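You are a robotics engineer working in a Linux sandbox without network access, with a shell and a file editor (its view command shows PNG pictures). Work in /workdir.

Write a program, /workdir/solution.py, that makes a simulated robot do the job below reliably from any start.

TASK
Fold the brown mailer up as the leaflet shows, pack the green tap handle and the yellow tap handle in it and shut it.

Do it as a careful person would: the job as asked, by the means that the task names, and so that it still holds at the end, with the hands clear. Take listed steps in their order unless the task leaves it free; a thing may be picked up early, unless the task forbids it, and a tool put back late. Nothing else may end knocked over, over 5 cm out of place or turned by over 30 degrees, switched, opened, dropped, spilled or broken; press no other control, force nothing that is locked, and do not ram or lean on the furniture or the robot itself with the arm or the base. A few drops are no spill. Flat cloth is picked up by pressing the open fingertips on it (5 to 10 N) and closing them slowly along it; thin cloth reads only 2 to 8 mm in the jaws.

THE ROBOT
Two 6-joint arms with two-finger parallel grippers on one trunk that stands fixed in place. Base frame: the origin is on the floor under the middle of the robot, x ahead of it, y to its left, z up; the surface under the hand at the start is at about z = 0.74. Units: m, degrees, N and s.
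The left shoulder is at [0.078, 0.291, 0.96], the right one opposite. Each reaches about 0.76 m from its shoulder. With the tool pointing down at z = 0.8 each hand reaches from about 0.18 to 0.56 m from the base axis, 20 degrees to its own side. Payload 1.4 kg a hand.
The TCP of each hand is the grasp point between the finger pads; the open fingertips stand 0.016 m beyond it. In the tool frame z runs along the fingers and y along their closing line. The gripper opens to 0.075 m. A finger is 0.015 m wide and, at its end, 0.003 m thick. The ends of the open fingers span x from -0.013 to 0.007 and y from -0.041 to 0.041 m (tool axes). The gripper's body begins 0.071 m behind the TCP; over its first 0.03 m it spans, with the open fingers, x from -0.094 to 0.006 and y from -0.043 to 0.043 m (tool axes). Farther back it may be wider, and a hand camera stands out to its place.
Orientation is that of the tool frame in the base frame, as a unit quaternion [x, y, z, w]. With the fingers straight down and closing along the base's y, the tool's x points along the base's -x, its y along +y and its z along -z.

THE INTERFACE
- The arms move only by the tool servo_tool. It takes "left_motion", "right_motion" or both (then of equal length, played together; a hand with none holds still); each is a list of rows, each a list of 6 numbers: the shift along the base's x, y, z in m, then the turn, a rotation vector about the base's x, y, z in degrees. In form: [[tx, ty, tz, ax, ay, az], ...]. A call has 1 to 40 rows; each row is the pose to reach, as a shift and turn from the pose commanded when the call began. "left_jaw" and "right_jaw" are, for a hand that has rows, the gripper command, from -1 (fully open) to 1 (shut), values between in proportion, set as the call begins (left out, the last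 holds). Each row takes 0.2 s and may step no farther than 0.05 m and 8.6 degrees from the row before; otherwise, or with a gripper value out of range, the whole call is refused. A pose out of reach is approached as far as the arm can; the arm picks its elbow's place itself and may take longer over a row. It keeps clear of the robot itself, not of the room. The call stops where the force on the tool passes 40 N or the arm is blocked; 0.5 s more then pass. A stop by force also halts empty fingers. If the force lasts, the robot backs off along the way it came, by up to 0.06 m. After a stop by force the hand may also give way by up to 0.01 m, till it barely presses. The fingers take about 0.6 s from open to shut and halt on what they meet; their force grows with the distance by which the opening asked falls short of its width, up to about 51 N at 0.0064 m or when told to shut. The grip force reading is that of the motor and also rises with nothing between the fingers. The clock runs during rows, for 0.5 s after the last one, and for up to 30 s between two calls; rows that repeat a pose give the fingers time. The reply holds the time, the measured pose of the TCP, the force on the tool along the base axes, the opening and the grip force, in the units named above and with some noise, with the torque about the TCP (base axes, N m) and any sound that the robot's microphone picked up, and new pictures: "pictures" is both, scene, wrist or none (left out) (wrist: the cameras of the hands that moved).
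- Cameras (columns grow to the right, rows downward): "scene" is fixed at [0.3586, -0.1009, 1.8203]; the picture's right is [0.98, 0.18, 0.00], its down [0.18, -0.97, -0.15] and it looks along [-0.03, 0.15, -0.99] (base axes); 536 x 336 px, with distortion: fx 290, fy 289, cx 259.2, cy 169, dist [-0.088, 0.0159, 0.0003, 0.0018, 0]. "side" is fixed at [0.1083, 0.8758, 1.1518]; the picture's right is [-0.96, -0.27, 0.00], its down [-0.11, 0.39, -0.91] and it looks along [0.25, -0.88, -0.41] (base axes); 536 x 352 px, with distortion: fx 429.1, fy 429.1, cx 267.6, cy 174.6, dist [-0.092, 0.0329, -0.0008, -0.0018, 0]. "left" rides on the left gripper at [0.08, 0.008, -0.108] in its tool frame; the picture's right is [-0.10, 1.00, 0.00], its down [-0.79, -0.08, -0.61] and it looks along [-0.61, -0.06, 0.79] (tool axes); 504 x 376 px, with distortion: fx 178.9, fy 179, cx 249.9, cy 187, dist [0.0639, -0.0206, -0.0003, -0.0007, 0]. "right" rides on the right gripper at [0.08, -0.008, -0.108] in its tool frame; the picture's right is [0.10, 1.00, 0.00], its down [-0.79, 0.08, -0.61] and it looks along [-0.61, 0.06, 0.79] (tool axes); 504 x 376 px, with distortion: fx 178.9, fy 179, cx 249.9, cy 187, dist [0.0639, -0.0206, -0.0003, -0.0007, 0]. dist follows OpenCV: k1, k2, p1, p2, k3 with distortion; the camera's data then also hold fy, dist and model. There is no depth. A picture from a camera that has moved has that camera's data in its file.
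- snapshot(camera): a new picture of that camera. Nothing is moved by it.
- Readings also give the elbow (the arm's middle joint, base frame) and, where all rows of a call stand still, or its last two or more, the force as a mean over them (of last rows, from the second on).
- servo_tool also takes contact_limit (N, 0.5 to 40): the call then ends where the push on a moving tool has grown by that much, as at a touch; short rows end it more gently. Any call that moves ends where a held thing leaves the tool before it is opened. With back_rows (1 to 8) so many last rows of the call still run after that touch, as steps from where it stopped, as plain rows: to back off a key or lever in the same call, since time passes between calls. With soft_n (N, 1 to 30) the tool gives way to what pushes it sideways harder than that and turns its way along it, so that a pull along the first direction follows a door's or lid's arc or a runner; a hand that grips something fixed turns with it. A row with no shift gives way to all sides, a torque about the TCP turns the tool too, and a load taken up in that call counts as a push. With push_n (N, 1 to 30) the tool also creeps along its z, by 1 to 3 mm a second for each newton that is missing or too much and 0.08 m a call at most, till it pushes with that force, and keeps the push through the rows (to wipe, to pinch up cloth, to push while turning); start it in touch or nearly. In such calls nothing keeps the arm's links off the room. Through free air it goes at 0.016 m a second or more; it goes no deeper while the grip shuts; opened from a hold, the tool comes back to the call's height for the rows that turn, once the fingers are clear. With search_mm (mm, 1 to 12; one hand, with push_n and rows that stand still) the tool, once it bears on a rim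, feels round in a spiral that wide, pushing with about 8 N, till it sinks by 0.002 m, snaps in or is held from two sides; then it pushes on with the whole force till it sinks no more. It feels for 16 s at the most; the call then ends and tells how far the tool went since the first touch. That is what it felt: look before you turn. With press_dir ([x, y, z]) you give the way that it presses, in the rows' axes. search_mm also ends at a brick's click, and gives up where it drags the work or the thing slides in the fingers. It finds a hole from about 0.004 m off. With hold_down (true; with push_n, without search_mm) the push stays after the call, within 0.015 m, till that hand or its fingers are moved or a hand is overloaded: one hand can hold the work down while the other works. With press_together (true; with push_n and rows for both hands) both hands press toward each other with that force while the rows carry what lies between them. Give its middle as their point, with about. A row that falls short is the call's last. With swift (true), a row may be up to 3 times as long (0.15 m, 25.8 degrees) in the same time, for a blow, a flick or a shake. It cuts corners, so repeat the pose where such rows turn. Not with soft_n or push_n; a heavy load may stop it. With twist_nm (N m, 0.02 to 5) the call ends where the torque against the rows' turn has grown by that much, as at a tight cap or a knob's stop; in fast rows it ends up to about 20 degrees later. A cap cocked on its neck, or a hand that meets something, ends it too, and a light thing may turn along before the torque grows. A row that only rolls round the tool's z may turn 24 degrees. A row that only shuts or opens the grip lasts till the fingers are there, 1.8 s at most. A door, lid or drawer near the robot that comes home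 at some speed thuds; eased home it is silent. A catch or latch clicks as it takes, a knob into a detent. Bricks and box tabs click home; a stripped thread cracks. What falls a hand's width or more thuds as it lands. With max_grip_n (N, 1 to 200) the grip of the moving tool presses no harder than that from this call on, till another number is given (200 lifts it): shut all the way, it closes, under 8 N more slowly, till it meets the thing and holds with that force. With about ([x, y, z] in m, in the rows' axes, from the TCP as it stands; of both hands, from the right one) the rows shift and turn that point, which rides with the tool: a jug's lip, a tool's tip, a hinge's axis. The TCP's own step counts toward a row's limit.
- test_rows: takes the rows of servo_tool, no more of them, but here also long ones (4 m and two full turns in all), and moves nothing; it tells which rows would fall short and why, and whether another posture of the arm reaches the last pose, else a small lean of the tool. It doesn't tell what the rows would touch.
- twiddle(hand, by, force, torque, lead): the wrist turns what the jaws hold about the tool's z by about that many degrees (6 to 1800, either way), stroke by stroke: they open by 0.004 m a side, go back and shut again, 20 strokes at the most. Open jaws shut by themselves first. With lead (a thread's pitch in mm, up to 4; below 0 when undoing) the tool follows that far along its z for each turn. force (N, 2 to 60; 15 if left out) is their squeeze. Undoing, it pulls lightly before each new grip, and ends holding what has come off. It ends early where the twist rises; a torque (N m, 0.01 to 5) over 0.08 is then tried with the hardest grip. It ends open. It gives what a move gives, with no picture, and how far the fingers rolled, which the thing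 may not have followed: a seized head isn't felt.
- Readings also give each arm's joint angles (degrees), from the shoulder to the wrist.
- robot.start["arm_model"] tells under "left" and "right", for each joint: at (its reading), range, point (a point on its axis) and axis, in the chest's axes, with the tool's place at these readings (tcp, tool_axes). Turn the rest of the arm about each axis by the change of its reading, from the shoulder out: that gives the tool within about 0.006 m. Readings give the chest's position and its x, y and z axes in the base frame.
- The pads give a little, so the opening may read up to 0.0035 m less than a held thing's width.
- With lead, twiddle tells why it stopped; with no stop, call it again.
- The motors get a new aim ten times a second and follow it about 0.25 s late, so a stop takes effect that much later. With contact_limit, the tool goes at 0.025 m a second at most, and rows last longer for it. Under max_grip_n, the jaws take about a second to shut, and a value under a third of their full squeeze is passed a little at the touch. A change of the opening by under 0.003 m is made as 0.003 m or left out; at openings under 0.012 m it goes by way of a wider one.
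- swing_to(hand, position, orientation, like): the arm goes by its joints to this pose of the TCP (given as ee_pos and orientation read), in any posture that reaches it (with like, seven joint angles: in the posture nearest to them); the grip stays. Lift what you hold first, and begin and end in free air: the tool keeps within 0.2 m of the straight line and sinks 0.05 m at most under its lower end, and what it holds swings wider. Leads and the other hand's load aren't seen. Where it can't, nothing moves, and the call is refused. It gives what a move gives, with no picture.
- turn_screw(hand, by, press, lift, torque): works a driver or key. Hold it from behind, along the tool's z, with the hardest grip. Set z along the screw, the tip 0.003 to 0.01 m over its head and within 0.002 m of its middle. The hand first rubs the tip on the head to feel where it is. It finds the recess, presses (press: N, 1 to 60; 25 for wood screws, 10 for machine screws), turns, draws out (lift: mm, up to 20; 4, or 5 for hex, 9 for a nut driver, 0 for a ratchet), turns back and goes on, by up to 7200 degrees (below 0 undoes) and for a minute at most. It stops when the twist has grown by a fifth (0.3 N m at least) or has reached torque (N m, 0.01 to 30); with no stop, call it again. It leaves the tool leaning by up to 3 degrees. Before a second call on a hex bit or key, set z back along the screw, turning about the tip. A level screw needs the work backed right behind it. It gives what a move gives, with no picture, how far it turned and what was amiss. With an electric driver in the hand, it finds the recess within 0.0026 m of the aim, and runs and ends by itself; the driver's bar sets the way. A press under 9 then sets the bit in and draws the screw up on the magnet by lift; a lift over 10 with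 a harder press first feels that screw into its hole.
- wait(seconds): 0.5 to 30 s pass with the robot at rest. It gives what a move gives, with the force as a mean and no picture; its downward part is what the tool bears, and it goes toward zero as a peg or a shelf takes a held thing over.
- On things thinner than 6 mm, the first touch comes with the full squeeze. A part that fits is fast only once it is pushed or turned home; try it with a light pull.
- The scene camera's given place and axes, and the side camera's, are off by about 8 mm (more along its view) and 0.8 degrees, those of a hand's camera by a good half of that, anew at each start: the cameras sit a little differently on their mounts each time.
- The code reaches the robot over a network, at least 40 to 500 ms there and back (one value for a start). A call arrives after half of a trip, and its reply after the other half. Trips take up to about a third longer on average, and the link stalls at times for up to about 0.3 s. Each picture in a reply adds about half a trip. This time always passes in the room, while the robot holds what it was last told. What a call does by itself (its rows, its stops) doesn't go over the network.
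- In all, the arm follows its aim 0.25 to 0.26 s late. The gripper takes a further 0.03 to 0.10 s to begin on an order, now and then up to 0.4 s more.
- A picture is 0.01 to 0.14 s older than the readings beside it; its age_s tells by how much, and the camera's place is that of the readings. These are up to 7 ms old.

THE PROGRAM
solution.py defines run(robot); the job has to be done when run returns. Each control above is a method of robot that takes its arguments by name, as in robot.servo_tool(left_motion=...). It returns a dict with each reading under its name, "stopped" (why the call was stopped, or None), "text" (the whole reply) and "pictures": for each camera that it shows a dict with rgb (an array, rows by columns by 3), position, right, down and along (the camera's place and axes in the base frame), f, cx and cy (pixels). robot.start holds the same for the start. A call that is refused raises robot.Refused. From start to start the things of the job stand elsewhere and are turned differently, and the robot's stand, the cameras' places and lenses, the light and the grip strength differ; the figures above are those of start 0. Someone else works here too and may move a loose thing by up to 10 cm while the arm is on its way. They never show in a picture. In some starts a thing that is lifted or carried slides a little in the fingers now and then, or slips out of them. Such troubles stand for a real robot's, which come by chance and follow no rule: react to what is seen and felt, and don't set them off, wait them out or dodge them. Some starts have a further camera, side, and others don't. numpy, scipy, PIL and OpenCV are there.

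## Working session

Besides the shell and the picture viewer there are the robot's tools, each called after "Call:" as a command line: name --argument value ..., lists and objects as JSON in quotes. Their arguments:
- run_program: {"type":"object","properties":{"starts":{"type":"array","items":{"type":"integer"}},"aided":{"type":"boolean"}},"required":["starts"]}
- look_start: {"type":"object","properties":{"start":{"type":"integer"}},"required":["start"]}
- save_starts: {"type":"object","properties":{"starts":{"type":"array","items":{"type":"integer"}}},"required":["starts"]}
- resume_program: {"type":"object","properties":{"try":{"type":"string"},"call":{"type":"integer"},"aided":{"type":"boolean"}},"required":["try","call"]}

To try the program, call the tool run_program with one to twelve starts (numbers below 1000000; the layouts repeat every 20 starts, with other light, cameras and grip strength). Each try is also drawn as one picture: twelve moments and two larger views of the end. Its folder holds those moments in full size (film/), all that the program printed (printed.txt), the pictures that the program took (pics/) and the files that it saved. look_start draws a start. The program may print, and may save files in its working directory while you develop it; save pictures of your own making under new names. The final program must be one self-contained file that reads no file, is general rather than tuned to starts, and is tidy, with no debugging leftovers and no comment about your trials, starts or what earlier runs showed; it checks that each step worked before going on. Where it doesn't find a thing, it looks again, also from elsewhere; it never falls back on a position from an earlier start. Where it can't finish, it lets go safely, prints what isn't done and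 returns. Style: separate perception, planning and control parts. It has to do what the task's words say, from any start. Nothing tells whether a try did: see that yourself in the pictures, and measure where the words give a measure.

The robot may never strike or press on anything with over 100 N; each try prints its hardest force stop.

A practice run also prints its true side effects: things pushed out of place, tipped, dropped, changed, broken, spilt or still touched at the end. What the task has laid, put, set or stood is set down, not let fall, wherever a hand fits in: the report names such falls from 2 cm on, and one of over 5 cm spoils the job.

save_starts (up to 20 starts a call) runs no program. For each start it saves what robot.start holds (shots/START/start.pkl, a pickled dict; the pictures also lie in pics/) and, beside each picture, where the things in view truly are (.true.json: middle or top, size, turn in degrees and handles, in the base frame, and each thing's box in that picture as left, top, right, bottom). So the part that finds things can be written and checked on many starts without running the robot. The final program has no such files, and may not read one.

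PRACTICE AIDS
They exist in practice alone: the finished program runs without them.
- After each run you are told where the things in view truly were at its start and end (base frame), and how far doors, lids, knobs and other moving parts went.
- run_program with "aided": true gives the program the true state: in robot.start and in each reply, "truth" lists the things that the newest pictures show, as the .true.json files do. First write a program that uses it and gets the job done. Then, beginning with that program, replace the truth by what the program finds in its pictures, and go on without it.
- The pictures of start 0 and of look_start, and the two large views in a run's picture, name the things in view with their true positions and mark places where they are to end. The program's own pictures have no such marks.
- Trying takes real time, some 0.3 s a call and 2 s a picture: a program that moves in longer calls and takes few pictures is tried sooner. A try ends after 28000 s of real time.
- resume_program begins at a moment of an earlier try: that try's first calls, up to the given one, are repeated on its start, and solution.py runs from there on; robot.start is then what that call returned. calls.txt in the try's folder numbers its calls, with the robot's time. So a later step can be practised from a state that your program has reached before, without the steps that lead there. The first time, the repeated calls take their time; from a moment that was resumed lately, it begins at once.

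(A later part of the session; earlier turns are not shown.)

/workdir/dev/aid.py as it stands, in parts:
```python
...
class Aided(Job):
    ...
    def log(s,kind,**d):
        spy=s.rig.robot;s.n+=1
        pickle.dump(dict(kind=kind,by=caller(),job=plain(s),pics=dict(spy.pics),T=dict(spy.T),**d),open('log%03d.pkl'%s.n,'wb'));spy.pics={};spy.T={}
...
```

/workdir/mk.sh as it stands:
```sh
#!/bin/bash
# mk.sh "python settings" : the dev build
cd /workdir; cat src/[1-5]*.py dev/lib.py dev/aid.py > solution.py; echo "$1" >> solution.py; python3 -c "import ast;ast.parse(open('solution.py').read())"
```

```bash
cd /workdir; cut -c1-150 runs/103_start427/log.txt | tail -22; ./mk.sh "UNTIL=13;TRIES=1;TRACE=('fold_wing',);PEEK=('scene','right','left');RESUME=('102_start407',12)"
```

```text
  state 
8 take_stock c99 [281.8, 7.6, 25.3] d[0, 0, 0] e[0.4, 0.3, 0.0] fit134  | 
9 yellow [212.0, -328.0, 0.0] off [-1.2, -3.7, -0.2]
Try 2 to lay the handles aside: the yellow handle is out of reach.
  at ['park_handles:2057', 'move_handle:2031', 'pick:2004']
  state 
11 take_stock c112 [281.6, 7.3, 25.3] d[0, 0, 0] e[0.1, 0.0, 0.1] fit134  | 
12 yellow [212.0, -328.0, 0.0] off [-0.5, -3.7, -0.2]
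Try 3 to lay the handles aside: the yellow handle is out of reach.
  at ['park_handles:2057', 'move_handle:2031', 'pick:2004']
  state 
14 take_stock c125 [281.7, 7.7, 25.3] d[0, 0, 0] e[0.3, 0.4, 0.1] fit132  | 
15 yellow [212.0, -328.0, 0.0] off [-1.2, -3.0, -0.2]
Try 4 to lay the handles aside: the yellow handle is out of reach.
  at ['park_handles:2057', 'move_handle:2031', 'pick:2004']
  state 
17 take_stock c138 [281.8, 7.1, 25.3] d[0, -1, 0] e[0.3, -0.2, 0.1] fit132  | 
18 yellow [212.0, -328.0, 0.0] off [-1.2, -3.7, -0.2]
Try 5 to lay the handles aside: the yellow handle is out of reach.
  at ['park_handles:2057', 'move_handle:2031', 'pick:2004']
  state 
TROUBLE 1 lay the handles aside
```

Call:
resume_program --try "102_start407" --call 872 --aided true

```text
start 407: the program ran to its end; ended at 1460 s after 215 calls; force stops 0; side effects: none; picture: runs/104_start407/film.png
truly, at the start (base frame, m): brown mailer middle [0.278, 0.008, 0.741], turned -64.0 degrees; green tap handle middle [0.486, 0.276, 0.749], turned -171.0 degrees; brown mailer inside top [0.282, 0.01, 0.743], turned -64.0 degrees; yellow tap handle middle [0.276, -0.399, 0.749], turned 7.0 degrees; brown mailer right inner wall middle [0.365, -0.173, 0.741], turned to -0.0 degrees (shut 90.0, open 0.0); brown mailer right wall top middle [0.351, -0.143, 0.741], turned to -0.0 degrees (shut 90.0, open 0.0); brown mailer back wall middle [0.352, 0.043, 0.741], turned to -0.0 degrees (shut 90.0, open 0.0); brown mailer left back ear middle [0.298, 0.153, 0.741], turned to 0.0 degrees (shut 90.0, open 0.0); brown mailer right outer wall middle [0.336, -0.113, 0.741], turned to -0.0 degrees (shut 90.0, open 0.0); brown mailer right front ear middle [0.259, -0.137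, 0.741], turned to -0.0 degrees (shut 90.0, open 0.0); brown mailer left outer wall middle [0.22, 0.129, 0.741], turned to -0.0 degrees (shut 90.0, open 0.0); brown mailer left lid wing middle [0.375, 0.181, 0.741], turned to 0.0 degrees (shut 90.0, open 0.0); brown mailer lid middle [0.425, 0.078, 0.741], turned to -0.0 degrees (shut 90.0, open 0.0); brown mailer right back ear middle [0.404, -0.068, 0.741], turned to 0.0 degrees (shut 90.0, open 0.0); brown mailer left wall top middle [0.206, 0.159, 0.741], turned to -0.0 degrees (shut 90.0, open 0.0); brown mailer left inner wall middle [0.191, 0.189, 0.741], turned to -0.0 degrees (shut 90.0, open 0.0)
truly, at the end (base frame, m): brown mailer middle [0.37, 0.007, 0.741], turned -88.0 degrees; green tap handle middle [0.39, 0.008, 0.752], turned 92.0 degrees; brown mailer inside top [0.374, 0.007, 0.743], turned -88.0 degrees; yellow tap handle middle [0.353, 0.001, 0.752], turned 94.0 degrees
truly, parts that move: brown mailer right inner wall turns from 90 (shut) to 0 (open) degrees: -0 at the start, -0.1 to 112.6 on the way, 97.7 at the end; brown mailer right wall top turns from 90 (shut) to 0 (open) degrees: -0 at the start, -0.1 to 100 on the way, 81.6 at the end; brown mailer back wall turns from 90 (shut) to 0 (open) degrees: -0 at the start, -0.1 to 145.1 on the way, 90.9 at the end; brown mailer left back ear turns from 90 (shut) to 0 (open) degrees: 0 at the start, -23.6 to 164.3 on the way, 89.5 at the end; brown mailer right outer wall turns from 90 (shut) to 0 (open) degrees: -0 at the start, -0 to 90.4 on the way, 89.6 at the end; brown mailer right front ear turns from 90 (shut) to 0 (open) degrees: -0 at the start, -13.1 to 166.1 on the way, 89.5 at the end; brown mailer left outer wall turns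 from 90 (shut) to 0 (open) degrees: -0 at the start, -0 to 90.4 on the way, 89.6 at the end; brown mailer left lid wing turns from 90 (shut) to 0 (open) degrees: 0 at the start, 0 to 172 on the way, 96 at the end
Try 1 to fold the wings: the right fingers did not get hold of a folded wing.
TROUBLE 12 fold the wings
```

```bash
cd /workdir; cat > dev/wing.sh <<'E'
#!/bin/bash
sed -n '/== 12/,/== 13/p' /workdir/runs/$1*/log.txt | grep -v "^ *at\|state\|fold_wings\|near wall" | awk '/^  c[0-9]/{n++; if(n>=7&&n<=14) {$1="";sub(/o5[0-9] /,"");sub(/box[^ ]* ?/,""); print} ; next} {n=0; print}' | cut -c1-90
E
chmod +x dev/wing.sh; dev/wing.sh 104
```

```text
== 12 fold the wings call 872 t 0
 l 47,114,104 m2,2,1 p-3,-3,0 Lw=49
 l 44,108,102 m2,3,2 p-2,-3,0 Lw=62
 l 39,104,102 m6,3,2 p-2,-3,0 Lw=76
 l 39,99,104 m5,2,1 p-1,-2,0 Lw=85
 l 41,94,105 m4,2,0 p-1,-2,0 lid=-1 Lw=92
 l 42,89,106 m3,2,-1 p0,-2,0 lid=-3 Lw=101
 l 45,84,107 m2,2,-2 p1,-2,0 lid=-6 Lw=109
 l 49,79,106 m1,1,-1 p1,-2,0 Lw=116
  pinch a folded wing 6.3
53 fold_wing c969 [369.6, 1.4, -1.2] d[-1, 0, 0] e[-1.8, 0.5, 0.5] fit169  | Rw~15/20
 r 49,116,99 m0,0,6 p-2,2,0 Rw=47
 r 47,110,99 m-1,-1,5 p-2,2,0 Rw=60
 r 44,106,98 m1,-1,6 p-2,2,0 Rw=70
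 r 44,102,99 m0,1,5 p-1,2,0 Rw=78
 r 64,96,115 m-20,0,-11 p-1,2,0 lid=12 Rw=43
 r 67,92,111 m-22,1,-6 p0,3,0 Rw=39
 r 68,92,108 m-21,6,-3 p1,3,0 
 r 71,89,106 m-22,8,-1 p1,3,0 
  pinch a folded wing 0.0
Try 1 to fold the wings: the right fingers did not get hold of a folded wing.
TROUBLE 12 fold the wings
```

```bash
cd /workdir; ls; wc -l src/*; cat mk.sh; cat src/47_moves.py
```

```text
dev
mk.sh
pics
runs
shots
solution.py
src
src_bak_0030
start0
tab.py
v
   219 src/10_geometry.py
   164 src/20_kinematics.py
   223 src/30_perception.py
    91 src/32_finding.py
    62 src/35_calibration.py
   184 src/37_tracking.py
    67 src/40_planning.py
    91 src/45_routes.py
   414 src/47_moves.py
   227 src/50_control.py
   194 src/55_bench.py
   594 src/58_job.py
  2530 total
#!/bin/bash
# mk.sh "python settings" : the dev build
cd /workdir; cat src/[1-5]*.py dev/lib.py dev/aid.py > solution.py; echo "$1" >> solution.py; python3 -c "import ast;ast.parse(open('solution.py').read())"
# Moves at the mailer are planned in its frame for the left hand, and mirrored for the right one.
MIRROR = {"left": np.eye(4), "right": np.diag([1.0, -1.0, 1.0, 1.0])}
BOX = {"back": 90.0, "front": 90.0, **{f"{hand} {name}": angle for hand in HANDS for name, angle in (
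    ("outer", 90.0), ("top", 83.0), ("inner", 97.0), ("front ear", 90.0), ("back ear", 90.0))}}


def leaning(out, back=0.0, spin=0.0):
    """Axes of a tool that points down, is spun (90 puts its camera outboard) and leans outward and to the lid."""
    return rotation([-out, back, 0]) @ rotation([0, 0, -spin]) @ DOWN


def touching(lean, point, direction=-UP, force=0.0, clear=0.0):
    """The step at which shut fingers push on a surface at this point, or stand clear of it."""
    matrix, direction = leaning(*lean), unit(direction)
    lead = np.abs(direction @ matrix[:, :2]) @ [5.5, 2.3] + clear
    return Step(placed(matrix, point - direction * lead), direction * force)


def pushing(panel, folds, spot, lean, force=0.0, clear=0.0):
    """The step at which shut fingers push on a panel's outer face, at a spot of the flat blank."""
    t = panel_poses(folds)[panel]
    return touching(lean, carry(t, [*spot, 0]), t[:3, 2], force, clear)


def aside(hand):
    """A pose in the base frame in which a hand is out of the way."""
    return placed(leaning(0, 0, 20 * SIDE[hand]), (280, 520 * SIDE[hand], TABLE_Z + 220))


def searching(hand):
    """Poses in the base frame from which a hand's camera sees its side of the table."""
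    return [aside(hand)] + [placed(leaning(0, back), (x, y * SIDE[hand], TABLE_Z + 230))
                            for x, y, back in ((400, 420, -25), (400, 180, -25), (290, 300, -25), (290, 240, 0))]


def lookout(hand, place):
    """A pose in the base frame from which a hand's camera sees all of the mailer."""
    return placed(leaning(25 * SIDE[hand]),
                  (np.clip(place[0, 3] + 30, 340, 450), np.clip(place[1, 3], -60, 60) + 170 * SIDE[hand], TABLE_Z + 175))


# Looks at the flat blank: the lean, then the place of the fingertips.
CALIBRATION_LOOKS = [placed(leaning(*look[:3]), look[3:]) for look in (
    (25, 0, 0, 30, 170, 175), (0, -25, -20, 60, 130, 110), (5, -10, 0, 30, 190, 75), (45, -10, 0, 50, 170, 75),
    (35, 20, 30, 70, 90, 90), (0, -5, 50, 40, 30, 100), (30, -30, 85, 0, 60, 85), (10, 0, 100, 60, 90, 120),
    (40, 0, 90, 20, 40, 100), (35, 0, -50, 40, 100, 120))]

# Ways to hold the mailer down: the lean, the spot, the force and the opening.
HOLDS = {"lid": ((40, 0, 90), (160, 15), 20, JAW_SPAN), "front wall": ((28, -6, 90), (-75, 10), 16, 0),
         "floor's front": ((30, -20, 90), (-32, -10), 18, 0), "floor's back": ((25, -5, 90), (24, 20), 18, 0),
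         "floor's side": ((35, 0, 90), (0, 55), 18, 0)}


def poking(hand, points):
    """Ways for shut fingers to go along points on the table, the upright ones first.
    Fingers that point the way they go would dig in."""
    x, y, _ = points.mean(axis=0) - (80, 290 * SIDE[hand], 0)
    outward = (unit(np.diff(points[:-1], axis=0)) @ unit((x, y, 0))).max()
    return [[placed(rotation([0, 0, np.degrees(np.arctan2(y, x))]) @ leaning(0, -lean, spin), point) for point in points]
            for lean in range(0, 50, 7) if outward * sin(lean) < 0.15 for spin in (90 * SIDE[hand], -90 * SIDE[hand])]


BLANK_POINTS = mailer_points({})[::5] * [1, 1, 0]
BLANK_MIDDLE = BLANK_POINTS.mean(axis=0)
FRICTION_RADIUS = np.linalg.norm(BLANK_POINTS - BLANK_MIDDLE, axis=1).mean()
# Spots on straight edges of the flat blank, and the ways into the card from there.
EDGE_SPOTS = np.array([[(x, y * s, 0), (u, v * s, 0)] for s in (1, -1) for x, y, u, v in (
    (235, 88.5, 0, -1), (172, 144, 0, -1), (28, RIM_Y, 0, -1), (-28, RIM_Y, 0, -1), (-77, 146, 0, -1),
    (47, 205, -1, 0), (-47, 205, 1, 0), (BLANK_END, 15, -1, 0), (BLANK_END, 55, -1, 0),
    (FRONT_EDGE, 30, 1, 0), (FRONT_EDGE, 90, 1, 0))], float)


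def nudges(place, goal, fits):
    """Pushes on the flat blank's edge that keep it in places where it fits, the most useful ones first:
    the points of the fingertip and where the blank ends. It turns about a point beyond its middle."""
    found = []
    for spot, inward in EDGE_SPOTS:
        lever = np.cross(spot - BLANK_MIDDLE, inward)[2]
        pivot = BLANK_MIDDLE + np.cross(UP, inward) * FRICTION_RADIUS ** 2 / lever
        stride = turn_about(pivot, np.degrees(15 * lever / (lever ** 2 + FRICTION_RADIUS ** 2)) * UP)
        end, points = place, [carry(place, spot - 22 * inward), carry(place, spot - 4 * inward)]
        while len(points) < 14 and fits(end @ stride):
            end = end @ stride
            points.append(carry(end, spot - 4 * inward))
            found.append((np.array(points + [carry(end, spot - 12 * inward)]), end))
    centre = pose(None, BLANK_MIDDLE)
    return sorted(found, key=lambda nudge: apart(nudge[1] @ centre, goal @ centre))


SLIDING_TOLERANCES = np.array([7.0, 16.0, 2.5])


def pushing_spots(motion, flat):
    """Two spots at the card's edge, each after the one beside it at which the fingertip comes down.
    In the notches beside the wings, the fingertips cage the flat blank; else they push on the side flaps."""
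    if flat:
        return np.array([[(120, 135 * s, 0), (114, 113 * s, 0)] for s in (1, -1)])
    speeds = np.array([carry(motion, (0, 205 * s, 0))[0] for s in (1, -1)])
    return np.array([[(x * way, 205 * s, 0) for x in (60.7, 49.7)]
                     for s, way in zip((1, -1), np.where(speeds + 0.4 * speeds[::-1] > 0, -1, 1))])


def sliding(place, goal, flat):
    """Steps in the base frame for both hands, which push the card to a goal by its edges.
    The first step and the last one are beside the card."""
    start, change = place_of(place), place_of(goal) - place_of(place)
    places = [planar(*(start + share * change))
              for share in np.linspace(0, 1, int((np.linalg.norm(change[:2]) + 2.5 * abs(change[2])) / 7) + 3)]
    paths = {}
    for (hand, side), (beside, spot) in zip(SIDE.items(), pushing_spots(inverse(places[0]) @ places[1], flat)):
        points = np.array([carry(place, beside), *(carry(t, spot) for t in places), carry(goal, beside)])
        back = -np.clip((points[:, 0].max() - 400) / 6, 0, 32)
        ways = np.diff(points, axis=0, prepend=points[:1])
        paths[hand] = [Step(touching(((14 if flat else 6) * side, back, 90 * side - yaw_of(t)), point).pose,
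                            1.2 * way / max(np.linalg.norm(way), 1.5) - 2.5 * UP)
                       for point, t, way in zip(points, (place, *places, goal), ways)]
    return paths


FLICK_OPENING = 58.0


class Flap:
    """A flat flap that a fingertip flicks up by its edge, so that the fingers can then scoop it up."""

    def __init__(self, panel, edge, flick_x, flick_lean, scoop_x, scoop_lean, scoop_opening, scoop_height, scoop_depth):
        self.panel, self.edge, self.flick_x, self.flick_lean = panel, edge, flick_x, flick_lean
        self.scoop_x, self.scoop_lean, self.opening = scoop_x, scoop_lean, scoop_opening
        self.height, self.depth = scoop_height, scoop_depth

    def nail(self, beyond, z, push=(0, 0, 0), roll=0.0):
        """The open hand with its outboard fingertip so far beyond the edge."""
        return Step(placed(rotation([roll, 0, 0]) @ leaning(*self.flick_lean), (self.flick_x, self.edge + beyond, z),
                           FLICK_OPENING / 2, 5), push)

    def rim(self, hand, folds):
        """How far out and how high the flap's edge is."""
        return np.abs(carry(panel_poses(folds)[f"{hand} {self.panel}"], (self.scoop_x, self.edge * SIDE[hand], 0))[1:])

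    def scooping(self, y, z):
        """Poses of the leaning hand that take the edge between its fingers."""
        low = max(self.height, z - 0.55 * self.opening * sin(self.scoop_lean[0]))
        return [placed(leaning(*self.scoop_lean), (self.scoop_x, y + beyond, low + above), self.opening / 2)
                for beyond, above in ((26, 27), (20, 9), (16, 0), (-self.depth, 0))]


class Wing(Flap):
    def __init__(self):
        super().__init__("wing", 144.0, 169, (12, -16), 169, (50, 0), 30, 3, 8)
        self.grasp = placed(leaning(50), (self.scoop_x, WING_Y + 28 * cos(40), CARD / 2 + 28 * sin(40)))

    def flick(self, z, force):
        length = self.edge - WING_Y
        arc = [self.nail((length - 3) * cos(a) - length, z + length * sin(a), (0, force * (a / 100 - 1), 0))
               for a in range(4, 41, 4)]
        return [self.nail(-4, z, (0, -3, -4)), self.nail(-3, z, (0, -force, -6))], arc


class SideFlap(Flap):
    """The outer wall, its top and the inner wall of one side."""

    def __init__(self):
        super().__init__("inner", RIM_Y, -26, (10, -18), -8, (50, -12), 36, 5, 14)
        self.grasp = self.held(4, 38)

    def flick(self, z, force):
        """The hand rolls along with the flap, or the edge would slip off the fingertip."""
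        keys = [(3, force, 4, 0), (20, force, 18, 12), (40, force - 1, 34, 21), (60, 7.5, 48, 25), (72, 7, 54, 25)]
        arc = [self.nail(62 * cos(a) - 65, z + 62 * sin(a), (0, -push * cos(way), -push * sin(way)), roll)
               for a, push, way, roll in between(keys, 4)]
        return [self.nail(-4, z, (0, -3, -4)), self.nail(-3, z, (0, -force, -6))], arc

    def held(self, outer, top):
        """The fingers pinch the inner wall."""
        t = panel_poses({"left outer": outer, "left top": top})["left inner"]
        return placed(leaning(min(90 - outer - top, 50), -12), carry(t, (self.scoop_x, INNER_Y + 34, CARD / 2)))

    def raising(self):
        return ([self.held(*key) for key in between([(8, 37), (50, 30), (92, 8)], 6)]
                + [self.held(*key) for key in between([(86, 10), (50, 25)], 6)])

    def behind(self, outer, force=0.0, clear=0.0, height=52):
        """Shut fingers push on the outer wall."""
        return pushing("left outer", {"left outer": outer}, (self.scoop_x, OUTER_Y + height), (56, -12, 0), force, clear)

    def rolling(self):
        """Openings and steps with which the inboard finger rolls the inner wall over, while the other one keeps
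        the outer wall up. It first presses close to the top, which would else stay unfolded."""
        for rolled, reach, lean, opening, force, way in (
                (28, 11, 56, 20, 2, 35), (42, 12, 52, 24, 12, 58), (68, 12, 46, 29, 14, 70), (100, 11, 38, 34, 13, 86),
                (96, 13, 38, 36, 3, 90), (88, 28, 30, 48, 2, 88), (90, 42, 18, 54, 2.5, 90), (103, 42, 10, 51, 3, 103),
                (116, 42, 5, 48, 3, 116), (128, 42, 2, 43, 3, 128), (140, 42, 0, 38, 3, 140)):
            top = min(0.77 * rolled if rolled < 45 else 0.9 * rolled, 90)
            t = panel_poses({"left outer": 90, "left top": top, "left inner": rolled - top})["left inner"]
            yield opening, Step(placed(leaning(lean, 0.15 * lean - 20), carry(t, (self.scoop_x, INNER_Y + reach, -1.2)),
                                       -opening / 2 - 1.15), (0, -force * cos(way), -force * sin(way)))
        for opening, z in ((28, 24), (19, 22)):
            yield opening, Step(self.astride(opening, z))

    def astride(self, opening, z):
        return placed(leaning(0, -20), (self.scoop_x, 105 - opening / 2, z))


WING, SIDE_FLAP = Wing(), SideFlap()


def swinging(grasp, crease, angles, force=0.0):
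    """Steps with which a hand that holds the wing swings all beyond the front or the back crease up."""
    return [Step(turn_about(np.array([crease, 0, CARD / 2]), (0, -a, 0)) @ grasp,
                 np.array([-sin(a), 0, cos(a)]) * force * min(a / 15, 1)) for a in angles]


def wall_steps(wall, keys, spacing=5):
    """Steps that push on a wall. A key: angle, way up the wall, y, lean (three numbers), force, clearance."""
    x, way = (BACK_X, 1) if wall == "back" else (FRONT_X, -1)
    return [pushing(wall, {wall: k[0]}, (x + way * k[1], k[2]), k[3:6], *k[6:]) for k in between(keys, spacing)]


def back_wall_moves(angle):
    """Under the raised lid, up with it, down along its back to the wall, over with that, and back."""
    under = (angle, 178, 72, 66, -18, 16, 0, 10)
    return (wall_steps("back", [(angle, 178, 175, 62, -18, 16, 0, 10), under]),
            wall_steps("back", [under, (40, 178, 72, 66, -12, 12, 0.3, 8), (70, 178, 72, 62, 0, 12, 1.4, 4),
                                (110, 178, 74, 42, 22, 32, 1.4, 0)]),
            wall_steps("back", [(110, r, 89 - r / 12, 40, 26, 33, 250 / r, 0) for r in (150, 120, 95, 75, 57)]),
            wall_steps("back", [(110, 57, 84, 40, 26, 33, 4.5, 0), (120, 57, 84, 37, 26, 35, 7, 0),
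                                (156, 56, 84, 30, 30, 35, 10, 0)], 4),
            wall_steps("back", [(146, 54, 84, 34, 30, 35, 5, 0), (125, 52, 84, 56, 24, 30, 2, 0),
                                (100, 52, 84, 72, 12, 20, 0, 0)], 4))


def front_wall_moves(angle):
    """To behind the front wall, up and over with it, and back."""
    keys = [(angle, 52, 62, 22, -34, 80, 0, 12), (60, 50, 62, 18, -38, 82, 3.5, 3), (90, 50, 62, 22, -34, 82, 5, 0),
            (156, 50, 76, 35, -20, 88, 5.5, 0)]
    return (wall_steps("front", [(angle, 70, 62, 22, -34, 80, 0, 14)])[0],
            wall_steps("front", keys[:1] + [key for key in keys[1:] if key[0] > angle + 10]),
            wall_steps("front", [(156, 50, 76, 35, -20, 88, 2, 0), (110, 50, 72, 28, -28, 85, 1, 0),
                                 (68, 50, 66, 22, -34, 82, 0, 0)]))


# Keys for folding an ear in: its angle, the lean (three numbers), the force.
EAR_KEYS = {"back": [(-10, 54, 14, 24, 0.3), (30, 56, 8, 22, 1.3), (60, 54, -10, 22, 1.4), (90, 49, -20, 35, 1.4),
                     (125, 42, -24, 68, 1.5), (170, 26, -28, 95, 1.7)],
            "front": [(0, 28, -32, 92, 0.3), (30, 42, -28, 112, 1.3), (60, 49, -20, 120, 1.4), (90, 48, 0, 105, 1.4),
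                      (125, 45, 6, 80, 1.5), (170, 28, 12, 82, 1.7)]}


def ear_moves(wall, angle):
    """To behind the ear of a wall that stands at this angle, round with it, and back.
    The fingertips push low down, so that the wall does not rise and jam the ear on the side's flap."""
    def on_ear(ear, *lean, force=0.0, clear=0.0):
        spot = (BACK_X + 14 if wall == "back" else FRONT_X - 14, EAR_Y + 36)
        return pushing(f"left {wall} ear", {wall: angle + 4 * cos(ear), f"left {wall} ear": ear}, spot, lean, force, clear)

    keys = EAR_KEYS[wall]
    return (on_ear(*keys[0][:4], clear=16), [on_ear(*key[:4], force=key[4]) for key in between(keys, 8)],
            [on_ear(*key[:4]) for key in between(keys[:2:-1] + [(65, *keys[3][1:])], 8)])


def on_ears(front, back, force=0.0, clear=0.0):
    """The opening and the step with which the heels of the fingers lie on the top edges of the two ears on the
    hand's own side, when the walls stand at these angles."""
    a, b = (np.array([way * (BACK_X + 51 * cos(angle) - 36 * sin(angle)), EAR_Y, 51 * sin(angle) + 36 * cos(angle)])
            for way, angle in ((-1, front), (1, back)))
    x, _, z = b - a
    tool = placed(rotation([0, -np.degrees(np.arctan2(z, x)), 0]) @ leaning(44, 0, -90),
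                  (a + b) / 2 + (2, 0, CARD / 2 + clear), along=-17)
    return np.hypot(x, z) - 2, Step(drawn_back(tool, -14), -force * UP)


# Ways to hold the box by a wall: the pose, and the most that the wall reads in the jaws.
WALL_GRIPS = {"near wall": (placed(leaning(16, 0, 90), (FRONT_X, 36, 46)), 4.5),
              "side wall": (SIDE_FLAP.astride(10, 28), 11.0)}


def lid_work(holder):
    """Where a hand holds the box so that the other one reaches the lid best."""
    return planar(376, -4 * SIDE[holder], SIDE[holder])


def lid_panels(lid, tuck=0.0):
    return panel_poses({**BOX, "lid": lid, "tuck": tuck})


def on_tuck(lid, tuck, lag=0.0, x=246, clear=-CARD / 2, opening=0.0):
    """The hand at the tuck flap's side edge: it pinches it or, when open, has the rear finger behind it."""
    t = lid_panels(lid, tuck)["tuck"]
    matrix = rotation([0, -lag, 0]) @ t[:3, :3] @ axes((-cos(62), -sin(62), 0), (-sin(62), cos(62), 0))
    return placed(matrix, carry(t, (x, 62, -clear)), opening / 2 * np.sign(matrix[0, 1]))


def tuck_moves(lid):
    """To behind the tuck flap, up with the lid, and round with the flap and back."""
    hooks = [(lid, 8 - lid, 14)] + [key for key in ((-30, 36, 0), (-10, 12, 0), (0, 4, 0)) if key[0] > lid]
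    return ([on_tuck(angle, 0, lag, 240, clear, 50) for angle, lag, clear in hooks], on_tuck(-5, 0, 4),
            [on_tuck(*key) for key in ((-12, 20), (-20, 45), (-28, 70), (-34, 95), (-38, 112), (-25, 88), (-10, 70),
                                       (12, 50), (0, 50), (-10, 52))])


WING_OPENING = 54.0
WING_AXES = axes((-cos(54), -sin(54), 0), (sin(54), -cos(54), 0))


def behind_wing(lid, wing, force=0.0, clear=0.0, ahead=0.0):
    """The front finger of the open hand pushes on a wing of the upright lid. It may also pull ahead."""
    t, normal = lid_panels(lid)["lid"], np.array([0, -sin(wing), cos(wing)])
    point = np.array([156, WING_Y + 35 * cos(wing), CARD / 2 + 35 * sin(wing)])
    return Step(t @ placed(WING_AXES, point - normal * (4 + clear) - UP * (WING_OPENING / 2 + 1.2)),
                t[:3, :3] @ (normal * force + UP * ahead))


def wing_push(lid, wing, harder, pull):
    """A step on a wing's way round. The lid gives way forward and then back. Before the wing stands square,
    the fingertip has to pull ahead, or it would slide back to the crease."""
    return behind_wing(np.interp(wing, (0, 25, 60, 90, 145), (lid, 8, 6, 0, -7)), wing, min(1 + wing / 40, 3.0) + harder,
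                       ahead=np.interp(wing, (45, 65, 85, 105), (0, pull, pull, 0)))


def round_wing(depth):
    """The fingers stand on both sides of the lid and the folded wing."""
    return lid_panels(0)["lid"] @ placed(WING_AXES, (154, WING_Y - 32, depth))


def backstop(force=0.0, clear=0.0):
    return pushing("back", BOX, (BACK_X + 42, 20), (46, 20, 25), force, clear)


CREASE_STIFFNESS = 3.2
TUCK_REST = 52.0
# Keys for leading the tuck flap in: the lid's angle, the flap's, and the fingertips' ways from the crease between them.
CLASP_KEYS = [(46, 76, 46, 24), (46, 92, 42, 27), (46, 104, 38, 29), (46, 112, 35, 31), (47, 119, 33, 31)]
# Keys for pressing the lid down: its angle, the hand's lean, the force and the opening.
PRESS_KEYS = [(66, -30, 3.5, 44), (69, -22, 4, 49), (73, -15, 4.5, 55), (80, -12, 5, 60), (91, -8, 9, 60)]


def lid_spot(panel, way, lid, tuck=0.0):
    return carry(lid_panels(lid, tuck)[panel], (TUCK_X + way, -16, 0))


def over_lid(lean):
    return rotation([0, lean, 0]) @ leaning(18, 0, 90)


def on_flap(lid, tuck, force=0.0, clear=0.0):
    """The front fingertip of the open hand pushes on the tuck flap, which brings the lid down."""
    matrix = over_lid(-14)
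    inward = lid_panels(lid, tuck)["tuck"][:3, 2]
    return Step(placed(matrix, lid_spot("tuck", 41, lid, tuck) - clear * inward, -31 * np.sign(matrix[0, 1])),
                force * inward)


def on_lid(lid, lean, force, opening):
    """The rear fingertip of the open hand presses the lid down."""
    matrix = over_lid(lean)
    return Step(placed(matrix, lid_spot("lid", -30, lid), opening / 2 * np.sign(matrix[0, 1])), -force * UP)


def clasping(lid, tuck, on_flap, on_top):
    """The opening and the step with which the rear fingertip holds the lid and the front one bends the tuck flap."""
    panels, length = lid_panels(lid, tuck), TUCK_X - LID_X
    front, rear = lid_spot("tuck", on_flap, lid, tuck), lid_spot("lid", -on_top, lid)
    bending = CREASE_STIFFNESS * (tuck - TUCK_REST) / on_flap
    holding = (CREASE_STIFFNESS * (0.42 * lid + 7) - bending * (on_flap + length * cos(tuck))) / (length - on_top)
    x, _, z = rear - front
    return np.hypot(x, z), Step(placed(over_lid(-np.degrees(np.arctan2(z, x))), (front + rear) / 2),
                                bending * panels["tuck"][:3, 2] + max(holding, 0) * panels["lid"][:3, 2])


HOVER = 78 * UP
CARRY_HEIGHT = 14.0


def handle_grasps():
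    """Poses of the tool in a handle's frame, the upright ones first. The fingers' heels stay off the handle."""
    return [placed(rotation([0, 0, flip]) @ rotation([0, pitch, 0]) @ DOWN, (12, 0, 5))
            for pitch in (0, -12, 12, -24) for flip in (0, 180)]


def fetching(hand, place):
    """Points along which a fingertip pushes a handle broadside toward its berth."""
    across = place[:3, 1] * np.sign(place[:3, 1] @ (berths(hand)[0][1] - place)[:3, 3])
    return carry(place, (8, 0, 0)) + np.outer((-48, 68, 58), across)


def berths(hand):
    """Ways to end with a handle beside the room that the folding needs."""
    return [[planar(400, 415 * SIDE[hand], yaw, TABLE_Z + z) for z in (CARRY_HEIGHT, 0)] for yaw in (0, 180)]


def packings(hand, box):
    """Ways to end with a handle in the box: from beside it, up, over the side wall and down along a long wall."""
    x, tilt = (22, 9) if hand == "left" else (-16, -7)
    ways = []
    for yaw in (90, -90):
        inside = pose(rotation([0, -tilt, 0]), (x, 0, CARD + 2)) @ planar(0, 0, yaw, 0)
        ways.append([box @ place for place in (planar(-10, 225 * SIDE[hand], yaw, CARRY_HEIGHT),
                                               planar(-10, 225 * SIDE[hand], yaw, 82),
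                                               shifted(inside, inside[:3, :3] @ HOVER), inside)])
    return ways


def carrying(place, goal):
    """Ways for a handle from its place to a goal: lifted a little and turned one way round or the other."""
    start, change = place_of(place), place_of(goal[0]) - place_of(place)
    for turn in (wrap(change[2]), wrap(change[2]) - 360 * np.sign(wrap(change[2]))):
        yield [planar(*(start + share * np.r_[change[:2], turn]), TABLE_Z + CARRY_HEIGHT)
               for share in np.linspace(0, 1, 12, endpoint=False)] + goal


def turning(way):
    return np.abs(wrap(np.diff([yaw_of(stop) for stop in way]))).sum()
```

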